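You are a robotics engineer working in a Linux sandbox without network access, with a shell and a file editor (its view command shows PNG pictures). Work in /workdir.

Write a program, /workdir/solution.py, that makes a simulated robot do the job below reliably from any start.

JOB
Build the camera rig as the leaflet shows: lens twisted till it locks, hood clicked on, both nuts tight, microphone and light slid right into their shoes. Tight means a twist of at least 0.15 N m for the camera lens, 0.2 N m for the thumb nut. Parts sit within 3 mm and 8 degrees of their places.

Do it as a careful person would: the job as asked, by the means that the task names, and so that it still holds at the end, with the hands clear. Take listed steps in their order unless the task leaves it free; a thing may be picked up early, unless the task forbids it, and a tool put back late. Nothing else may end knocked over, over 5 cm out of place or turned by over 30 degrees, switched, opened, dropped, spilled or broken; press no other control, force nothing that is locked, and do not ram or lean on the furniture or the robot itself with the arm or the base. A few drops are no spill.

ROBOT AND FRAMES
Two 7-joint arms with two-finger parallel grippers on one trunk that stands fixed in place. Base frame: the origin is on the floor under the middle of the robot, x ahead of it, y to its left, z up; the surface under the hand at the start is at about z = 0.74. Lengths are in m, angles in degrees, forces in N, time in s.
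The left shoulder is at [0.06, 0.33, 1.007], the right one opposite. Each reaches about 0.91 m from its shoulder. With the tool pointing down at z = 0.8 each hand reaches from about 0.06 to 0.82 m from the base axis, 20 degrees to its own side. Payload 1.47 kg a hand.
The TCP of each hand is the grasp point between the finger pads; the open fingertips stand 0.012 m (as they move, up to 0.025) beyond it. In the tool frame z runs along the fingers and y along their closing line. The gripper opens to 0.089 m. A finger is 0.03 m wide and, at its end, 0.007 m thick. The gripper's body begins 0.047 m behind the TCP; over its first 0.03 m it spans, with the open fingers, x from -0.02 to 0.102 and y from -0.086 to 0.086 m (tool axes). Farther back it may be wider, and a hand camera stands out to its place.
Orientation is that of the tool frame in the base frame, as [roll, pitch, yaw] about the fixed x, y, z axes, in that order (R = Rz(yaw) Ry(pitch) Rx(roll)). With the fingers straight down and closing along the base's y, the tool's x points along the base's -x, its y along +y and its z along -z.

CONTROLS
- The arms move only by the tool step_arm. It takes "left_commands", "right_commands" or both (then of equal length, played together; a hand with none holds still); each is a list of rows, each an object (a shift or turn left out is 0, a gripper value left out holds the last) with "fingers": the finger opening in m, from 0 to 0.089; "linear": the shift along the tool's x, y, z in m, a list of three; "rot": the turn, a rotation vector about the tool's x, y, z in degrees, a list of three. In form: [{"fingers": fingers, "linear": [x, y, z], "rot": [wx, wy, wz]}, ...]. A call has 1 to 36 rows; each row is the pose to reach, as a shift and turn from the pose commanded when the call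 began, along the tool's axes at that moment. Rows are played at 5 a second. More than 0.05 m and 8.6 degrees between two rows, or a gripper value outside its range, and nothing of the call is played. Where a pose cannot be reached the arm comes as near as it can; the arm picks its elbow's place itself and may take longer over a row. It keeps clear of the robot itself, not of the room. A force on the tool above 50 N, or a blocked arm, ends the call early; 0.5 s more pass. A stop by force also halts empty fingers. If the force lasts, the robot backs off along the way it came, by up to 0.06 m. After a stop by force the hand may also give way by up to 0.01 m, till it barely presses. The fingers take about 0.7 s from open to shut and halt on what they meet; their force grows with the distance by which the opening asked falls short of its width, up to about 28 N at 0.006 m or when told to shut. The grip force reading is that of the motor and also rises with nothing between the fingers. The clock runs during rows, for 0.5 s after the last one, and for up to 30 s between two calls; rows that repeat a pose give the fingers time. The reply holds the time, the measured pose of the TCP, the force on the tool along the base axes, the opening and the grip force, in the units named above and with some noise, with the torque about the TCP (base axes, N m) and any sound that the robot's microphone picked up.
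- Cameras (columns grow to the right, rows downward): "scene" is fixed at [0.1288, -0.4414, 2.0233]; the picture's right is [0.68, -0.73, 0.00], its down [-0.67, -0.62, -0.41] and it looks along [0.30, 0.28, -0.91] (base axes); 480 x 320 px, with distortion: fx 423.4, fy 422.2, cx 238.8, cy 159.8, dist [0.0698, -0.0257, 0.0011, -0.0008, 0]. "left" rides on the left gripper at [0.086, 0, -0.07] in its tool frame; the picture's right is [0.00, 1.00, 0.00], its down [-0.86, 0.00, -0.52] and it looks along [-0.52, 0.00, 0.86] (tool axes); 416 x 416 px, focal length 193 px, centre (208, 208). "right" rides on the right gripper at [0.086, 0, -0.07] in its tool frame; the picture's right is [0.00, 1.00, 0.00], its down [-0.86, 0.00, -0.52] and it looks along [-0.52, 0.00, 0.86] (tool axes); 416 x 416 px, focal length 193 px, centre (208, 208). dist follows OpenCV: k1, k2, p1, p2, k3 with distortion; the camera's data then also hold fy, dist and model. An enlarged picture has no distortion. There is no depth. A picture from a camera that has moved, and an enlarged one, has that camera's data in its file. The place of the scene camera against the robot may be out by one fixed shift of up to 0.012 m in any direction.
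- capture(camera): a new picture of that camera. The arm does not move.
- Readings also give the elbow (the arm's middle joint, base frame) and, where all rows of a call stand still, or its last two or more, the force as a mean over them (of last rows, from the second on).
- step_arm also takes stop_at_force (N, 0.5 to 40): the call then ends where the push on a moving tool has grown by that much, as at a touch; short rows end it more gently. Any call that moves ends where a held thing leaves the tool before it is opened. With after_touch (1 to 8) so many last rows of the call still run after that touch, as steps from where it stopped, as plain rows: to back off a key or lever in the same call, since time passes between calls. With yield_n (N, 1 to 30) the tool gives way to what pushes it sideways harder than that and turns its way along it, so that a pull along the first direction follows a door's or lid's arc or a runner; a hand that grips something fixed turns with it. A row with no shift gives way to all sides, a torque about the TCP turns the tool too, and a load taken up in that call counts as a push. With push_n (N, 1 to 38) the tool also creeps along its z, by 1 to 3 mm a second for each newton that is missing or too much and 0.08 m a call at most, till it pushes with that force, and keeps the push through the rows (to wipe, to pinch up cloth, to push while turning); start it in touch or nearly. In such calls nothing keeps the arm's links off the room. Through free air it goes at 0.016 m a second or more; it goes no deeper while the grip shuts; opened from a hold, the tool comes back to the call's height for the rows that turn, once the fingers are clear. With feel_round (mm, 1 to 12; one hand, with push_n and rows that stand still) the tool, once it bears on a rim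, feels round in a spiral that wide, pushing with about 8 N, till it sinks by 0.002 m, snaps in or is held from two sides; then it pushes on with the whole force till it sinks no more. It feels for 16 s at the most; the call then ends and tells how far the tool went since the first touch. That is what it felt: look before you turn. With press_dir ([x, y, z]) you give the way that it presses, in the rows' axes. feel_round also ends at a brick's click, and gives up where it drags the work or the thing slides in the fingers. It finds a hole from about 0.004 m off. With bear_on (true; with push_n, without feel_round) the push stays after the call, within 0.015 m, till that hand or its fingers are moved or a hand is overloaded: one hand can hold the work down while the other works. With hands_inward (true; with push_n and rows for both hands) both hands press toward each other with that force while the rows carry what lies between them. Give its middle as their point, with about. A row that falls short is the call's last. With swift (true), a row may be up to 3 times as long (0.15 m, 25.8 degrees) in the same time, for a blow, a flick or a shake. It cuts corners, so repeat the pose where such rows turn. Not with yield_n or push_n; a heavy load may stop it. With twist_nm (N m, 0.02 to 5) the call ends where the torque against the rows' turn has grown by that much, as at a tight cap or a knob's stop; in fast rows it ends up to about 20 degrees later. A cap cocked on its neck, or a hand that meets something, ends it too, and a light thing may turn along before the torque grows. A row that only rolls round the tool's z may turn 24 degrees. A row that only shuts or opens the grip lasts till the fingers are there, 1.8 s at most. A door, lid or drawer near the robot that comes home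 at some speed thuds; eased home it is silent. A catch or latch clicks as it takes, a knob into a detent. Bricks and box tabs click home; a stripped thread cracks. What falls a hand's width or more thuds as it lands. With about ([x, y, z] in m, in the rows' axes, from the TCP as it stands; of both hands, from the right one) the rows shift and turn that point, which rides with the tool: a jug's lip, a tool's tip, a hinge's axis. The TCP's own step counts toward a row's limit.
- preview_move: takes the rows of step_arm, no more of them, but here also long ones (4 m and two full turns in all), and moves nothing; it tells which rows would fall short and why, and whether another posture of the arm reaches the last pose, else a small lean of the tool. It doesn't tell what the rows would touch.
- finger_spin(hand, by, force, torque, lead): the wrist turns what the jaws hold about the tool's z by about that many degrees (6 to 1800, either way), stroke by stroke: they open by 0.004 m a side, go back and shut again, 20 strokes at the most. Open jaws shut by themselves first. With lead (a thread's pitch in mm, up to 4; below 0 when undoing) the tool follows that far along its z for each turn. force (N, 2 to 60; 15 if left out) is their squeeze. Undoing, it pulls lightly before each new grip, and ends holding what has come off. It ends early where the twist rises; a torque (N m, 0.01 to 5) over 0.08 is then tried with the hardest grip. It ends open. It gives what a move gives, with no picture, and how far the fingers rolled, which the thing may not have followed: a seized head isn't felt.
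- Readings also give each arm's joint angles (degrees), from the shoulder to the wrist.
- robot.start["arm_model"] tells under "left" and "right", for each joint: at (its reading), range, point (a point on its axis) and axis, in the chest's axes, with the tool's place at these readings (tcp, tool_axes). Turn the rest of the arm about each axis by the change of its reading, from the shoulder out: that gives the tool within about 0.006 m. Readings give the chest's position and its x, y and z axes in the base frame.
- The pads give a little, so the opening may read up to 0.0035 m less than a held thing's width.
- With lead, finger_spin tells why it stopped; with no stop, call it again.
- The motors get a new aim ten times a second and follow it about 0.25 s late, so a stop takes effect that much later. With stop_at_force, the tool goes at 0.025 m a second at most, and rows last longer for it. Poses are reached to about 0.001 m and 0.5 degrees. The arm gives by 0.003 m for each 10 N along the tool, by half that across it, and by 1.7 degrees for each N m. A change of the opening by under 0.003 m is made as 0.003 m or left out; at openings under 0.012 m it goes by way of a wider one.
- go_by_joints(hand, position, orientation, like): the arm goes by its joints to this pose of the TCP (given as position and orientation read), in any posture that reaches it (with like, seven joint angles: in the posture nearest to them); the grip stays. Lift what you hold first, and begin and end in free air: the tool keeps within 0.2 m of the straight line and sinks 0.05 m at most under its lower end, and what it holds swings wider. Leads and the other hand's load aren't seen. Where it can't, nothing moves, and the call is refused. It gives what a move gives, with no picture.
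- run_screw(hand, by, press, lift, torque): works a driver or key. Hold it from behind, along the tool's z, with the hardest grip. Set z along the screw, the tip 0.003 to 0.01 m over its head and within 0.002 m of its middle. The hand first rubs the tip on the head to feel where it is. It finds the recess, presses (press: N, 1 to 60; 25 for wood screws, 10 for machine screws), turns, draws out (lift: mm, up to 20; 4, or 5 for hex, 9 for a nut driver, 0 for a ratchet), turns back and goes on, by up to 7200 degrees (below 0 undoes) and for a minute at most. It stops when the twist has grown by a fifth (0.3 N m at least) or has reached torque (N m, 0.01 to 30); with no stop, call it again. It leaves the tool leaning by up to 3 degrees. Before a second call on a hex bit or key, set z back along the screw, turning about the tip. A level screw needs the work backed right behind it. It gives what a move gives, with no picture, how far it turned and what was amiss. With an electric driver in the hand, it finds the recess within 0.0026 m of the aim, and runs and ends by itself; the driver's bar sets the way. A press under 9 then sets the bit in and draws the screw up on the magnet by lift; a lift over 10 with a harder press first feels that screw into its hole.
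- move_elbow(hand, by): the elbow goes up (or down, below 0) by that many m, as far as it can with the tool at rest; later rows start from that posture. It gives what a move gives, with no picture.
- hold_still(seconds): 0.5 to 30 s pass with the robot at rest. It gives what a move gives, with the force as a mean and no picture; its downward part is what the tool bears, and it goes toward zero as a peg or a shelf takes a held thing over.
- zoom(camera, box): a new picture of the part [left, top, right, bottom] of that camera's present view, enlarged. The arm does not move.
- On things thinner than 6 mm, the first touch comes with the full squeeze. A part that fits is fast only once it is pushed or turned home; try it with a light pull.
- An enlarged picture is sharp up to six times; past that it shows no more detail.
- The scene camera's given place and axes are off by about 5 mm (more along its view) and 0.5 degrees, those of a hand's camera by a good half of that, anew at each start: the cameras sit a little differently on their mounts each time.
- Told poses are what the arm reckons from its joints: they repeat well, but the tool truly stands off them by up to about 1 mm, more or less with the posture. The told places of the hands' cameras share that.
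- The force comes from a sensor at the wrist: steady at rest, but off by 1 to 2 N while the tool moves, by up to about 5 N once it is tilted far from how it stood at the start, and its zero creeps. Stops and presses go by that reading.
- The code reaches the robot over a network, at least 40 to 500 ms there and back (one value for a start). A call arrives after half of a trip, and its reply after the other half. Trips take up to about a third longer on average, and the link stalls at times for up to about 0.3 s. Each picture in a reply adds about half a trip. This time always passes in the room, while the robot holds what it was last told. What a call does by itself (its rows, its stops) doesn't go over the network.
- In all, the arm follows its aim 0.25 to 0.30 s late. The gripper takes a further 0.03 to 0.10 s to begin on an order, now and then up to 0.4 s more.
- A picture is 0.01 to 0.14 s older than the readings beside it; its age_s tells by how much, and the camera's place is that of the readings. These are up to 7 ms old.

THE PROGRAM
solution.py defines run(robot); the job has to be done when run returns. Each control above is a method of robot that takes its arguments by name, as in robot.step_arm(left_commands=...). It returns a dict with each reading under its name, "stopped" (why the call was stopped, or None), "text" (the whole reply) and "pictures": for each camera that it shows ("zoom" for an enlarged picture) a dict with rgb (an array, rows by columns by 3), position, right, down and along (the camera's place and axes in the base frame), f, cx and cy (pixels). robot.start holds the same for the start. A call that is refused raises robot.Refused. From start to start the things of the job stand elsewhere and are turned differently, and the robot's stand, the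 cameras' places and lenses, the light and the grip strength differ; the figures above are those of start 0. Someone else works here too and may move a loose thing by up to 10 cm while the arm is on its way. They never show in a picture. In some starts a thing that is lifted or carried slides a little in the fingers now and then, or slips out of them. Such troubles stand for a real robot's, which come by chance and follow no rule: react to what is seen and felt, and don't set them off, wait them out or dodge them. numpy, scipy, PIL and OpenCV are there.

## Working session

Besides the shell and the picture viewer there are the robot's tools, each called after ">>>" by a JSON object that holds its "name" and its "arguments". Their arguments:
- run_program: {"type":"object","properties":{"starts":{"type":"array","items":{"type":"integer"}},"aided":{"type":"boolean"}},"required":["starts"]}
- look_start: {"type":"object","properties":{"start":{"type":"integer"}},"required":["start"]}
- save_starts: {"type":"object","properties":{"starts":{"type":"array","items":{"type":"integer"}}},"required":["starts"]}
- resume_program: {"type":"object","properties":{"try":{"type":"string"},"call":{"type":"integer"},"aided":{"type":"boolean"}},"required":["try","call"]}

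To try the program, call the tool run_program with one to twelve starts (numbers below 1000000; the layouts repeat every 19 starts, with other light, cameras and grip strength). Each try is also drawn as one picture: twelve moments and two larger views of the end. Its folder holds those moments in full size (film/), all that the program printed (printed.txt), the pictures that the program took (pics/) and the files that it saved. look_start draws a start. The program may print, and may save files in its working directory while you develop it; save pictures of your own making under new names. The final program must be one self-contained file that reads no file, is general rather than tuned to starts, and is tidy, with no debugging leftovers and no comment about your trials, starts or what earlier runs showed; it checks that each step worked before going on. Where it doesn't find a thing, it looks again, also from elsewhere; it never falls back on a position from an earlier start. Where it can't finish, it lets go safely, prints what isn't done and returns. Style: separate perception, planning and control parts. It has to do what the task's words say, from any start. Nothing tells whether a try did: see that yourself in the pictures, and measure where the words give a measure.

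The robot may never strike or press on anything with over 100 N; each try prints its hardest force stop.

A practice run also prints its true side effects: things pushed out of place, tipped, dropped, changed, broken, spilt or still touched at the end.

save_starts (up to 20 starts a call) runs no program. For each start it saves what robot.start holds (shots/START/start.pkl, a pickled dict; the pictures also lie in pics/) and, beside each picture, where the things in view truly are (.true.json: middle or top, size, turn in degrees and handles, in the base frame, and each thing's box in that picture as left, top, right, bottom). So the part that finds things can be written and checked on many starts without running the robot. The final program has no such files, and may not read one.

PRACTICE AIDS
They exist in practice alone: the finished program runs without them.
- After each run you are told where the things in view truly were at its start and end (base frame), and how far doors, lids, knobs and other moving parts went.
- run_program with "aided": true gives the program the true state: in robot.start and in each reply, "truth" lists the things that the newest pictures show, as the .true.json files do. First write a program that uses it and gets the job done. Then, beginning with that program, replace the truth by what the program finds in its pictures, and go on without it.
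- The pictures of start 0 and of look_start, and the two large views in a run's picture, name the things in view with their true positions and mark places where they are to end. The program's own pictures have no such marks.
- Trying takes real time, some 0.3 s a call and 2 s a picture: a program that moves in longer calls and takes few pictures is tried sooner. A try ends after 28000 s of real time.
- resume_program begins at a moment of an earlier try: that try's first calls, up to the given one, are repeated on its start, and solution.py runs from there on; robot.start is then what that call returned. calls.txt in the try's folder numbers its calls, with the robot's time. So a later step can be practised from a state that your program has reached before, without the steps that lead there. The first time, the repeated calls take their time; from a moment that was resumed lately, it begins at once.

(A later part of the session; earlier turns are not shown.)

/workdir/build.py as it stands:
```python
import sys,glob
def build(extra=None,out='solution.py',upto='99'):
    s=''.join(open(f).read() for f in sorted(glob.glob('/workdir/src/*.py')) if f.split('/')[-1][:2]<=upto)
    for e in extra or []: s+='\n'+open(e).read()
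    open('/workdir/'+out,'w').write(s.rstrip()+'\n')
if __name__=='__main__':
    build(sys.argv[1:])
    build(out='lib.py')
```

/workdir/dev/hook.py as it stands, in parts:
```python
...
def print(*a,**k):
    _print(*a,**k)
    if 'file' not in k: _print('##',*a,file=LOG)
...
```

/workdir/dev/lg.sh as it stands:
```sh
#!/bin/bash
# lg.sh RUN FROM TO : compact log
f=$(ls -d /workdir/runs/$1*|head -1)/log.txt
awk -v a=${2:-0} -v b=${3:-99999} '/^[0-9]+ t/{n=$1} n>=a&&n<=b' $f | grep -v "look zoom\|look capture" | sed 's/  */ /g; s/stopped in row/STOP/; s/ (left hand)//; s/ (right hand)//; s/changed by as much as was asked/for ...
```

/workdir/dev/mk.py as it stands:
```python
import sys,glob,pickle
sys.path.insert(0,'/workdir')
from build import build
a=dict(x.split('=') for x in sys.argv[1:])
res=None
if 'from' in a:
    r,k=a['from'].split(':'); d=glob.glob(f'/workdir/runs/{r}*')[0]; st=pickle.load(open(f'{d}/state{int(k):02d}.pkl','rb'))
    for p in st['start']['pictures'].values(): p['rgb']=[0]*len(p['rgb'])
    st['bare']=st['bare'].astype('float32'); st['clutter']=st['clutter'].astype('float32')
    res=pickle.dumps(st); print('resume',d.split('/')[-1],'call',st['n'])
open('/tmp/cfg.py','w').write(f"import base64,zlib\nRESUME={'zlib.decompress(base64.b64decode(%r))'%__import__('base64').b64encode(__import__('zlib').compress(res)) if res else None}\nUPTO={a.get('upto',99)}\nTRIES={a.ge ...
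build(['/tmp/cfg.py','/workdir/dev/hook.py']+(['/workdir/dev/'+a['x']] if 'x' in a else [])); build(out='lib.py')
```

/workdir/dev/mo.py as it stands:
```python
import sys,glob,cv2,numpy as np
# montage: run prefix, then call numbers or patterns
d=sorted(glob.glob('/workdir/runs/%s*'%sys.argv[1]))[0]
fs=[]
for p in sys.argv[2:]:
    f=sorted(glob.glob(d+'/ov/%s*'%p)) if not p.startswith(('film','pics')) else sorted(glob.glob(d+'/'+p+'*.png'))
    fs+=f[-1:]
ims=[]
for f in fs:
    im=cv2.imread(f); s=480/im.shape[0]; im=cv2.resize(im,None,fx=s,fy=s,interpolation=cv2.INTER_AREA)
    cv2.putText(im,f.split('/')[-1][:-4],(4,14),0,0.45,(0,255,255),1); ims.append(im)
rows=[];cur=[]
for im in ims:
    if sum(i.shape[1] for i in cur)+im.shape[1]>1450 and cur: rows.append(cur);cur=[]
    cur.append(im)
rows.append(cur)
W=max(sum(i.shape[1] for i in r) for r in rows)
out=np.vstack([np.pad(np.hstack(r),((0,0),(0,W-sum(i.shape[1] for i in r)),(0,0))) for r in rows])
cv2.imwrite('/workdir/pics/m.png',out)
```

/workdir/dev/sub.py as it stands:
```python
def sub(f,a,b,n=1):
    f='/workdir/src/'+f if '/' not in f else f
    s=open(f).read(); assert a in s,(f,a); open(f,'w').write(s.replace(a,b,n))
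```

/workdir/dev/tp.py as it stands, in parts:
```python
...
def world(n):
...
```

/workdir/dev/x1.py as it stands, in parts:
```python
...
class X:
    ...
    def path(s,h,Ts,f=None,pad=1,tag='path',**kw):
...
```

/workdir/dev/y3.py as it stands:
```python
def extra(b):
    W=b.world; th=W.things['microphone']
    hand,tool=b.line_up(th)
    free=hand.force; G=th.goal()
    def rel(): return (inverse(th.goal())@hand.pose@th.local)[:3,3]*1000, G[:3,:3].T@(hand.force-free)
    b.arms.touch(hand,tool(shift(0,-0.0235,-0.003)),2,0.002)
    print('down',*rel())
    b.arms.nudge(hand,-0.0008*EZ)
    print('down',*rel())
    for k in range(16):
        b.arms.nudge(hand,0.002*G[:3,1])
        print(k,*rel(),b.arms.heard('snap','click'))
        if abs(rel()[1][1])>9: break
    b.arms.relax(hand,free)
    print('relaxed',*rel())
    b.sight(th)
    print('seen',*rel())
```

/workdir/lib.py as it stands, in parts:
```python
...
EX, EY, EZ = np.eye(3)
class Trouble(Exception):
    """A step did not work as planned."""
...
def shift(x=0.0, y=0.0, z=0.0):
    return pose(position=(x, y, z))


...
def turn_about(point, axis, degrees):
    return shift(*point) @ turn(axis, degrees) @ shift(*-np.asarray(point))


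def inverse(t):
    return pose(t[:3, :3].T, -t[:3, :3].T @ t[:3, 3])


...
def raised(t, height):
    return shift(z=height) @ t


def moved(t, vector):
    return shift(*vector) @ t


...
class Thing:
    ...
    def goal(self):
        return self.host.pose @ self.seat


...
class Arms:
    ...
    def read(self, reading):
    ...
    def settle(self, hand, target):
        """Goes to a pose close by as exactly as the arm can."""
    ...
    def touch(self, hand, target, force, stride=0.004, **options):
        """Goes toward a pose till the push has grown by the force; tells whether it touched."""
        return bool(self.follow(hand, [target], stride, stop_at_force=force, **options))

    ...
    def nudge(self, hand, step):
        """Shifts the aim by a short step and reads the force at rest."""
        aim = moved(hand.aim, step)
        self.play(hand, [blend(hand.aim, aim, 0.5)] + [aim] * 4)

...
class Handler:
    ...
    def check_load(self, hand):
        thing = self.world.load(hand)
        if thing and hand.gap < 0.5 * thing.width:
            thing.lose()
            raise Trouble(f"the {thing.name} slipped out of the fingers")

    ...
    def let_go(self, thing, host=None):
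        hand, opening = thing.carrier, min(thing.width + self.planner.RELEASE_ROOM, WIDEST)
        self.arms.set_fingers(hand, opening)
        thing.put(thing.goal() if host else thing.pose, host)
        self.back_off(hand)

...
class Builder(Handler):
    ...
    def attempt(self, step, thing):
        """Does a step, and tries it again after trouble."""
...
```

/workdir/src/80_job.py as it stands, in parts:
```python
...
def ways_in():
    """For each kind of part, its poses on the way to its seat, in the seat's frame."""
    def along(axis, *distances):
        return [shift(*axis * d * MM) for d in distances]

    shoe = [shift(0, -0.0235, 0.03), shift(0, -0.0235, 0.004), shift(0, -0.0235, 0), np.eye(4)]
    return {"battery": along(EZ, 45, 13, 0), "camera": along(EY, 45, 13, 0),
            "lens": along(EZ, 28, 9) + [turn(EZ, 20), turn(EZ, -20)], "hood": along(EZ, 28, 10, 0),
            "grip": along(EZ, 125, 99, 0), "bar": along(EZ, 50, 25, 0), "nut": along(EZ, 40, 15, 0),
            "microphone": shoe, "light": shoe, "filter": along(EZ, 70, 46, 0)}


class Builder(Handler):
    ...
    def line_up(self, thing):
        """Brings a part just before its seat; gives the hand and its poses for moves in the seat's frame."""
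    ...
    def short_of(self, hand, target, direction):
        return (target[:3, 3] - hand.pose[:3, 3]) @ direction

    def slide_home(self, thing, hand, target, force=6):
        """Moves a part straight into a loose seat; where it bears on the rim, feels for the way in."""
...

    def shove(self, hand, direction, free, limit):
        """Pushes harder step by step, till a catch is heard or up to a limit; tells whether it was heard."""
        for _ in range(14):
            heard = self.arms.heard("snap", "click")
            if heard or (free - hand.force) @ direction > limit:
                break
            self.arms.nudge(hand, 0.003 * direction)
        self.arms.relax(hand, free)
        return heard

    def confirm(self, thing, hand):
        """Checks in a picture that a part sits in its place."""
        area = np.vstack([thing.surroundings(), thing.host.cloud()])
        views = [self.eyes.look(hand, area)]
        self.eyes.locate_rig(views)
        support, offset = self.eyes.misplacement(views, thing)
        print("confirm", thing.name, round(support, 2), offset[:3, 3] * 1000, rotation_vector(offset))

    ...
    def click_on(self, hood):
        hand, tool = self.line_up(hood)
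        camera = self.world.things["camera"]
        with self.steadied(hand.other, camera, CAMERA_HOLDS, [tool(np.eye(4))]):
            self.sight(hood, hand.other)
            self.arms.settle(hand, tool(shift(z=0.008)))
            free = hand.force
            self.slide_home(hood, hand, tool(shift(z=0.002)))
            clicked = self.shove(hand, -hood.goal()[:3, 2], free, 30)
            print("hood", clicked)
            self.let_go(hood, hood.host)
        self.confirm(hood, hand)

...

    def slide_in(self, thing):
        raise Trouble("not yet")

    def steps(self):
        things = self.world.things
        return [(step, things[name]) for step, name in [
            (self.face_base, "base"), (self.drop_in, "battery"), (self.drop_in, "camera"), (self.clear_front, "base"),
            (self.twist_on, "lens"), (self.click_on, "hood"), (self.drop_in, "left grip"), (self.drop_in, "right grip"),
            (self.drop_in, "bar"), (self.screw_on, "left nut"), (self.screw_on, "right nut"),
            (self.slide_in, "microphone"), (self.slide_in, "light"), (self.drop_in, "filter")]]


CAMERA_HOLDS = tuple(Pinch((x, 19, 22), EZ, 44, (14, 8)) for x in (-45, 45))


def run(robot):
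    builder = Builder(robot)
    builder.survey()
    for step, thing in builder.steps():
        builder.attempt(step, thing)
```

```bash
cd /workdir && python3 - <<'EOF'
s=open('dev/y3.py').read()
s=s.replace("def extra(b):\n    W=b.world; th=W.things['microphone']\n","def extra(b):\n    b.attempt(lambda th: ex(b,th),b.world.things['microphone'])\ndef ex(b,th):\n")
open('dev/y3.py','w').write(s)
EOF
dev/lg.sh 030 | grep -v "swing\|settle" | grep "spin\|plan\|slide\|micro\|STATE"; python3 dev/mk.py from=030_start0:11 upto=11 tries=2 x=y3.py
```

```text
STATE 9 call 276
 plan left nut [('right', 'tilt 0', 'tcp', array([ 0. , 0. , 28.27]), 'gap 45'), ('right', 'tilt 0', 'tcp', array([ 0. , 0. , 28.27]), 'gap 36')] False
298 t597 screw_on>slide_home>touch {'saf': 4} r [575.7 -35.8 871.2] F[-0.1 0. 0.4] g26.0 STOP 4: force 
299 t649 screw_on>spin finger_spin {'by': 900, 'torque': 0.35, 'lead': 1.15} r [575.7 -36.4 868.6] F[-0.14 -0.04 -0.06] g39.1 ['fingers rolled: 900.0', 'strokes: 6']
301 t711 screw_on>spin finger_spin {'by': 900, 'torque': 0.35, 'lead': 1.15} r [575.1 -36.4 866.6] F[-0.44 -0.05 0.02] g38.0 ['fingers rolled: 890.0', 'strokes: 6']
305 t758 screw_on>spin finger_spin {'by': 900, 'torque': 0.35, 'lead': 1.15} r [575.1 -36.6 865.9] F[-0.29 0.17 0.38] g38.4 the twist at the wrist rose to the torque asked for ['fingers rolled: 362.0'
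STATE 10 call 307
 plan right nut [('right', 'tilt 0', 'tcp', array([ 0. , 0. , 28.27]), 'gap 45'), ('right', 'tilt 0', 'tcp', array([ 0. , 0. , 28.27]), 'gap 36')] False
327 t794 screw_on>slide_home>touch {'saf': 4} r [ 544.7 -249.1 871.5] F[-0.4 -0.2 0.9] g26.9 STOP 4: force 
328 t855 screw_on>spin finger_spin {'by': 900, 'torque': 0.35, 'lead': 1.15} r [ 544.2 -249.6 868.1] F[-0.59 -0.16 0.08] g40.0 ['fingers rolled: 900.0', 'strokes: 7']
332 t920 screw_on>spin finger_spin {'by': 900, 'torque': 0.35, 'lead': 1.15} r [ 543.5 -249.3 865.1] F[-0.47 -0.31 0.14] g38.0 ['fingers rolled: 900.0', 'strokes: 7']
334 t960 screw_on>spin finger_spin {'by': 900, 'torque': 0.35, 'lead': 1.15} r [ 543.5 -249.1 863.5] F[-0.71 -0.33 -0.04] g38.4 the twist at the wrist rose to the torque asked for ['fingers rolled: 39
STATE 11 call 336
 plan microphone [('right', 'tilt 0', 'tcp', array([ 0. , -6. , 39.11]), 'gap 44'), ('right', 'tilt 0', 'tcp', array([ 0. , -6. , 39.11]), 'gap 35')] False
 locate microphone moved 0.5 mm 0.7 deg [0.86, 0.3] err[ 0.6 0.2 -0.5]
 locate microphone moved 0.0 mm 0.0 deg [0.01, 0.0] err[-48.4 27.2 -0.5]
## GAVE UP the microphone is not where it was
resume 030_start0 call 336
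```

>>> {"name": "resume_program", "arguments": {"try": "030_start0", "call": 336, "aided": true}}

```text
start 0: the program ran to its end; ended at 1062 s after 59 calls; force stops 0; side effects: rig mic is still touched; picture: runs/031_start0/film.png
truly, at the start (base frame, m): rig base middle [0.572, -0.14, 0.793], turned -99.0 degrees; video camera middle [0.4, -0.078, 0.765], turned -86.0 degrees; battery pack middle [0.446, -0.419, 0.765], turned 166.0 degrees; top bar middle [0.732, -0.218, 0.762], turned -79.0 degrees; wooden grip middle [0.694, 0.041, 0.777], turned -29.0 degrees; wooden grip middle [0.355, 0.119, 0.777], turned -145.0 degrees; shotgun microphone middle [0.431, 0.054, 0.758], turned -16.0 degrees; video light middle [0.49, -0.338, 0.77], turned -176.0 degrees; amber filter middle [0.605, -0.397, 0.774], turned -74.0 degrees; camera lens middle [0.429, -0.186, 0.764], turned -81.0 degrees; lens hood middle [0.396, -0.28, 0.751], turned -34.0 degrees; thumb nut middle [0.58, 0.087, 0.747], turned -43.0 degrees; thumb nut middle [0.497, 0.06, 0.747], turned 124.0 degrees; large sail middle [0.455, -0.508, 0.784], turned -90.0 degrees; filter block middle [0.604, -0.397, 0.749], turned -74.0 degrees; large sail middle [0.455, -0.563, 0.784], turned -90.0 degrees
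truly, at the end (base frame, m): rig base middle [0.577, -0.145, 0.793], turned -99.0 degrees; video camera middle [0.557, -0.142, 0.787], turned -99.0 degrees; battery pack middle [0.609, -0.15, 0.778], turned 81.0 degrees; top bar middle [0.56, -0.142, 0.835], turned -99.0 degrees; wooden grip middle [0.543, -0.249, 0.79], turned 172.0 degrees; wooden grip middle [0.577, -0.035, 0.79], turned 143.0 degrees; shotgun microphone middle [0.574, -0.096, 0.854], turned -99.0 degrees; video light middle [0.49, -0.338, 0.77], turned -176.0 degrees; amber filter middle [0.605, -0.397, 0.774], turned -74.0 degrees; camera lens middle [0.513, -0.135, 0.786], turned 81.0 degrees; lens hood middle [0.485, -0.13, 0.786], turned -99.0 degrees; thumb nut middle [0.577, -0.036, 0.843], turned -103.0 degrees; thumb nut middle [0.543, -0.249, 0.843], turned 94.0 degrees; bar rest middle [0.732, -0.218, 0.747], turned -79.0 degrees; filter block middle [0.604, -0.397, 0.749], turned -74.0 degrees; large sail middle [0.455, -0.508, 0.784], turned -90.0 degrees
microphone: the microphone is not where it was
down [  0.6  -23.42   0.48] [-0.17 -0.23  0.4 ]
down [  0.04 -23.86   0.49] [0.4  0.07 1.82]
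0 [  0.34 -21.96   0.38] [ 0.32 -1.22  3.07] False
1 [  0.25 -19.84   0.37] [ 0.35 -1.66  2.99] False
2 [  0.24 -17.81   0.27] [ 0.29 -1.59  2.86] False
3 [ -0.56 -16.69   0.35] [-0.14 -2.35  3.02] False
4 [ -0.69 -13.81   0.36] [-0.23 -1.49  3.42] False
5 [ -0.76 -11.49   0.25] [-0.11 -1.42  3.29] False
6 [-0.84 -8.9   0.36] [-0.54 -1.19  2.82] False
7 [-0.72 -7.74  0.54] [-0.75 -1.92  3.21] False
8 [-0.82 -5.13  0.14] [-0.3  -1.71  3.19] False
9 [-0.58 -3.86  0.34] [-0.52 -1.94  3.64] False
10 [-0.65 -1.66  0.33] [-0.27 -1.4   2.89] False
11 [-0.7   0.17  0.43] [-0.88 -1.96  3.23] False
12 [-0.62  0.18  0.5 ] [-2.13 -6.26  5.03] False
13 [-0.62  0.18  0.47] [-2.87 -8.95  5.73] False
14 [-0.7   1.13  0.56] [ -4.91 -12.55   7.04] False
relaxed [-0.91  1.08  0.55] [ 0.3  -0.23 -0.56]
seen [0.2  0.75 1.33] [ 0.3  -0.23 -0.56]
real 78 cpu 9
```

```bash
cd /workdir && python3 - <<'EOF'
import sys; sys.path.insert(0,'dev')
from sub import sub
s=open('src/80_job.py').read()
a=s.index("    def slide_in"); b=s.index("    def steps")
s=s[:a]+'''    def slide_in(self, thing):
        """Sets a foot on the bar, toe first, and slides it along that into its shoe, up to the stop."""
        hand, tool = self.line_up(thing)
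        free, (across, along, _) = hand.force, thing.goal()[:3, :3].T
        for aside in (0, 0.002, -0.002):
            start = shift(aside, -0.0235, 0) @ turn_about((0, 0.01, 0), EX, -1)
            self.arms.settle(hand, tool(raised(start, 0.003)))
            self.arms.touch(hand, tool(raised(start, -0.004)), 2, 0.002)
            self.arms.nudge(hand, -0.0006 * EZ)
            self.arms.touch(hand, moved(hand.aim, 0.029 * along), 5, 0.002)
            self.check_load(hand)
            short = self.short_of(hand, tool(np.eye(4)), along)
            if short < 0.012:
                break
            self.arms.nudge(hand, -0.003 * along)
        else:
            raise Trouble(f"the {thing.name} did not find its shoe")
        self.shove(hand, along, free, 5, 0.0012)
        print("slid", thing.name, short, self.short_of(hand, tool(np.eye(4)), along))
        if PULL:
            for k in range(3):
                self.arms.nudge(hand, -0.0015 * along)
                print("pull", self.short_of(hand, tool(np.eye(4)), along), (hand.force - free) @ along)
            self.shove(hand, along, free, 5, 0.0012)
        self.let_go(thing, thing.host)
        self.confirm(thing, hand)

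    def slot_in(self, thing):
        """Lays the filter against the light's face and slides it down that into the slot."""
        hand, tool = self.line_up(thing)
        self.arms.touch(hand, tool(shift(0, -0.003, 0.0375)), 4, 0.002)
        self.arms.touch(hand, tool(shift(0, 0.002, 0.0375)), 1.5, 0.001)
        print("face", (inverse(thing.goal()) @ thing.pose)[:3, 3] * 1000, hand.force)
        self.slide_home(thing, hand, raised(hand.aim, -0.0375), 4)
        self.let_go(thing, thing.host)
        self.confirm(thing, hand)

'''+s[b:]
s=s.replace('(self.drop_in, "filter")','(self.slot_in, "filter")').replace('"filter": along(EZ, 70, 46, 0)','"filter": [shift(0, -0.003, 0.07), shift(0, -0.003, 0.047), np.eye(4)]')
s=s.replace("def shove(self, hand, direction, free, limit):","def shove(self, hand, direction, free, limit, step):").replace("nudge(hand, 0.003 * direction)","nudge(hand, step * direction)").replace("free, 30)","free, 30, 0.003)")
s=s.replace("CAMERA_HOLDS = ","PULL = True\nCAMERA_HOLDS = ")
open('src/80_job.py','w').write(s)
EOF
python3 dev/mk.py from=030_start0:11 tries=2
```

```text
resume 030_start0 call 336
```

>>> {"name": "resume_program", "arguments": {"try": "030_start0", "call": 336, "aided": true}}

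```text
start 0: the program ran to its end; ended at 1224 s after 147 calls; force stops 0; side effects: none; picture: runs/032_start0/film.png
truly, at the start (base frame, m): rig base middle [0.572, -0.14, 0.793], turned -99.0 degrees; video camera middle [0.4, -0.078, 0.765], turned -86.0 degrees; battery pack middle [0.446, -0.419, 0.765], turned 166.0 degrees; top bar middle [0.732, -0.218, 0.762], turned -79.0 degrees; wooden grip middle [0.694, 0.041, 0.777], turned -29.0 degrees; wooden grip middle [0.355, 0.119, 0.777], turned -145.0 degrees; shotgun microphone middle [0.431, 0.054, 0.758], turned -16.0 degrees; video light middle [0.49, -0.338, 0.77], turned -176.0 degrees; amber filter middle [0.605, -0.397, 0.774], turned -74.0 degrees; camera lens middle [0.429, -0.186, 0.764], turned -81.0 degrees; lens hood middle [0.396, -0.28, 0.751], turned -34.0 degrees; thumb nut middle [0.58, 0.087, 0.747], turned -43.0 degrees; thumb nut middle [0.497, 0.06, 0.747], turned 124.0 degrees; large sail middle [0.455, -0.508, 0.784], turned -90.0 degrees; filter block middle [0.604, -0.397, 0.749], turned -74.0 degrees; large sail middle [0.455, -0.563, 0.784], turned -90.0 degrees
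truly, at the end (base frame, m): rig base middle [0.576, -0.145, 0.793], turned -99.0 degrees; video camera middle [0.556, -0.142, 0.787], turned -99.0 degrees; battery pack middle [0.608, -0.15, 0.778], turned 81.0 degrees; top bar middle [0.559, -0.142, 0.835], turned -99.0 degrees; wooden grip middle [0.543, -0.249, 0.79], turned 172.0 degrees; wooden grip middle [0.576, -0.035, 0.79], turned 143.0 degrees; shotgun microphone middle [0.573, -0.096, 0.854], turned -99.0 degrees; video light middle [0.757, -0.366, 0.752], turned 164.0 degrees; amber filter middle [0.676, -0.286, 0.742], turned -35.0 degrees; camera lens middle [0.512, -0.135, 0.786], turned 81.0 degrees; lens hood middle [0.484, -0.131, 0.786], turned -99.0 degrees; thumb nut middle [0.575, -0.036, 0.843], turned -103.0 degrees; thumb nut middle [0.543, -0.249, 0.843], turned 94.0 degrees; bar rest middle [0.745, -0.217, 0.747], turned -70.0 degrees; filter block middle [0.604, -0.397, 0.749], turned -74.0 degrees; rig leaflet middle [0.901, -0.167, 0.873], turned -92.0 degrees
microphone: the microphone is not where it was
slid microphone -0.0006895563505679712 -0.0007281222011629795
pull 4.056396241175255e-05 0.2644791482540613
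pull 0.002344013768006558 0.5897760424686059
pull 0.0035292540076038137 1.0500391029041782
confirm microphone 0.88 [-0.24  0.03 -0.15] [ 0.16 -0.1   0.2 ]
slid light -0.006283619520372595 -0.023245795711848115
pull -0.021702479158423084 -0.01748178727724395
pull -0.02002263114423193 -0.3471253723485691
pull -0.019238631574149005 -0.007014621175743723
confirm light 0.09 [-0.48 -0.49  0.99] [0.37 0.7  0.73]
face [-0.5   2.2  37.35] [-0.6  0.1 -0.2]
confirm filter 0.08 [ 0.45 -1.04 -0.2 ] [ 0.45  0.37 -0.78]
real 208 cpu 26
```

```bash
cd /workdir && dev/lg.sh 032 405 450 | grep -v "swing\|settle"; ls runs/032_start0/ov | tr '\n' ' '
```

```text
405 t1088 pick>rise>glide r [ 489.7 -336.6 999.9] F[-0.6 -0.7 -0.7] g69.9 
 locate_held light moved 0.8 mm 0.5 deg [0.82] err[ 0.4 0.9 -1.5]
408 t1092 line_up>enter>glide r [ 539.4 -188.2 999.6] F[-0.59 0.4 -0.74] g69.9 
409 t1094 slide_in>line_up>glide r [ 538.9 -188.2 900.8] F[-0.7 0. -0.7] g69.9 
 locate_held light moved 2.6 mm 5.5 deg [0.73] err[1.4 0.9 0.7]
 locate_rig base moved 0.6 mm 0.2 deg [0.78] err[0.4 0.1 0.2]
411 t1097 cpu2.2 slide_in>line_up>glide r [ 536.7 -187.6 899.2] F[-0.5 0.1 -0.8] g69.9 
412 t1100 slide_in>line_up>touch {'saf': 5} r [ 537. -187. 875.3] F[-0.5 -0.4 0.8] g69.9 STOP 8: force 
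 locate_held light moved 19.3 mm 2.2 deg [0.76] err[-10. 1.6 -16.2]
 locate_rig base moved 0.4 mm 0.1 deg [0.79] err[ 0.6 -0.2 0.2]
420 t1110 slide_in>touch {'saf': 2} r [ 549.9 -188.7 880.2] F[-0.8 0. -0.6] g69.9 
421 t1112 slide_in>nudge r [ 549.9 -188.8 880.3] F[-0.74 0.06 -0.45] g69.9 
422 t1116 slide_in>touch {'saf': 5} r [ 578.2 -193.4 880.2] F[-0.5 -0.1 -0.4] g69.9 
423 t1118 slide_in>shove>nudge r [ 579.4 -193.6 879.8] F[-0.65 0.07 -0.67] g69.9 
424 t1120 slide_in>shove>nudge r [ 580.4 -194.4 879.7] F[-0.49 0.15 -0.79] g69.9 
425 t1121 slide_in>shove>nudge r [ 581.8 -194.1 879.5] F[-0.53 -0.02 -0.37] g69.9 
426 t1123 slide_in>shove>nudge r [ 583.2 -194.2 880.3] F[-0.67 0.06 -0.23] g69.9 
427 t1125 slide_in>shove>nudge r [ 584.4 -194.1 879.9] F[-0.27 -0.04 0.01] g69.9 
428 t1126 slide_in>shove>nudge r [ 585.1 -195. 879.5] F[-0.33 -0.06 -0.17] g69.9 
429 t1128 slide_in>shove>nudge r [ 586.5 -194.9 879.5] F[-0.44 -0.28 -0.67] g69.9 
430 t1130 slide_in>shove>nudge r [ 588. -194.9 880.2] F[-0.34 0.12 -0.31] g69.9 
431 t1132 slide_in>shove>nudge r [ 589.6 -195.1 880.2] F[-0.28 0.19 -0.5 ] g69.9 
432 t1133 slide_in>shove>nudge r [ 589.6 -195.1 880.2] F[-0.34 0.18 -0.55] g69.9 
433 t1135 slide_in>shove>nudge r [ 591.1 -195.3 879.6] F[-0.6 0.17 -0.61] g69.9 
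434 t1137 slide_in>shove>nudge r [ 592.5 -195.3 879.5] F[-0.58 0.07 -0.84] g69.9 
435 t1138 slide_in>shove>nudge r [ 593.2 -196.2 879.2] F[-0.63 0.15 -0.87] g69.9 
436 t1140 slide_in>shove>nudge r [ 594.9 -196.4 879.2] F[-0.53 -0.36 -0.43] g69.9 
## slid light -0.006283619520372595 -0.023245795711848115
437 t1142 slide_in>nudge r [ 593.4 -196. 879.9] F[-0.48 -0.4 -0.72] g69.9 
## pull -0.021702479158423084 -0.01748178727724395
438 t1144 slide_in>nudge r [ 591.7 -196. 879.8] F[-0.77 -0.12 -0.83] g69.9 
## pull -0.02002263114423193 -0.3471253723485691
439 t1145 slide_in>nudge r [ 591. -195.4 879.6] F[-0.44 -0.21 -0.42] g69.9 
## pull -0.019238631574149005 -0.007014621175743723
440 t1147 slide_in>shove>nudge r [ 591. -195.4 879.6] F[-0.47 -0.19 -0.45] g69.9 
441 t1149 slide_in>shove>nudge r [ 592.3 -195.1 879.3] F[-0.17 0.01 -0.42] g69.9 
442 t1150 slide_in>shove>nudge r [ 594. -195.6 878.9] F[-0.43 0. -0.56] g69.9 
443 t1152 slide_in>shove>nudge r [ 594.7 -196.2 879.9] F[-0.49 -0.3 -0.56] g69.9 
444 t1154 slide_in>shove>nudge r [ 596.4 -196.3 879.7] F[-0.43 -0.29 -0.6 ] g69.9 
445 t1156 slide_in>shove>nudge r [ 598. -196.4 879.3] F[-0.46 -0.12 -0.59] g69.9 
446 t1157 slide_in>shove>nudge r [ 598.4 -197.2 879. ] F[-0.26 -0.08 -0.57] g69.9 
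447 t1159 slide_in>shove>nudge r [ 600.1 -197.1 879.9] F[-0.66 0.19 -0.61] g69.9 
448 t1161 slide_in>shove>nudge r [ 601.3 -197. 879.4] F[-0.37 -0.06 -0.45] g69.9 
449 t1162 slide_in>shove>nudge r [ 602.8 -197.4 879.1] F[-0.53 -0.02 -0.22] g69.9 
450 t1164 slide_in>shove>nudge r [ 602.8 -197.4 879.1] F[-0.53 -0.01 -0.17] g69.9 
340_locate_microphone.jpg 342_locate_microphone.jpg 359_locate_microphone.jpg 361_locate_microphone.jpg 366_locate_held_microphone.jpg 370_locate_rig_base.jpg 373_locate_rig_base.jpg 394_locate_rig_base.jpg 394_misplacement_microphone.jpg 399_locate_light.jpg 401_locate_light.jpg 406_locate_held_light.jpg 410_locate_rig_base.jpg 413_locate_rig_base.jpg 456_locate_rig_base.jpg 456_misplacement_light.jpg 460_locate_filter.jpg 462_locate_filter.jpg 467_locate_held_filter.jpg 471_locate_held_filter.jpg 471_locate_rig_base.jpg 474_locate_rig_base.jpg 483_locate_rig_base.jpg 483_misplacement_filter.jpg 
```

```bash
cd /workdir && python3 dev/mo.py 032 406 410 413
```

```text
(no output)
```

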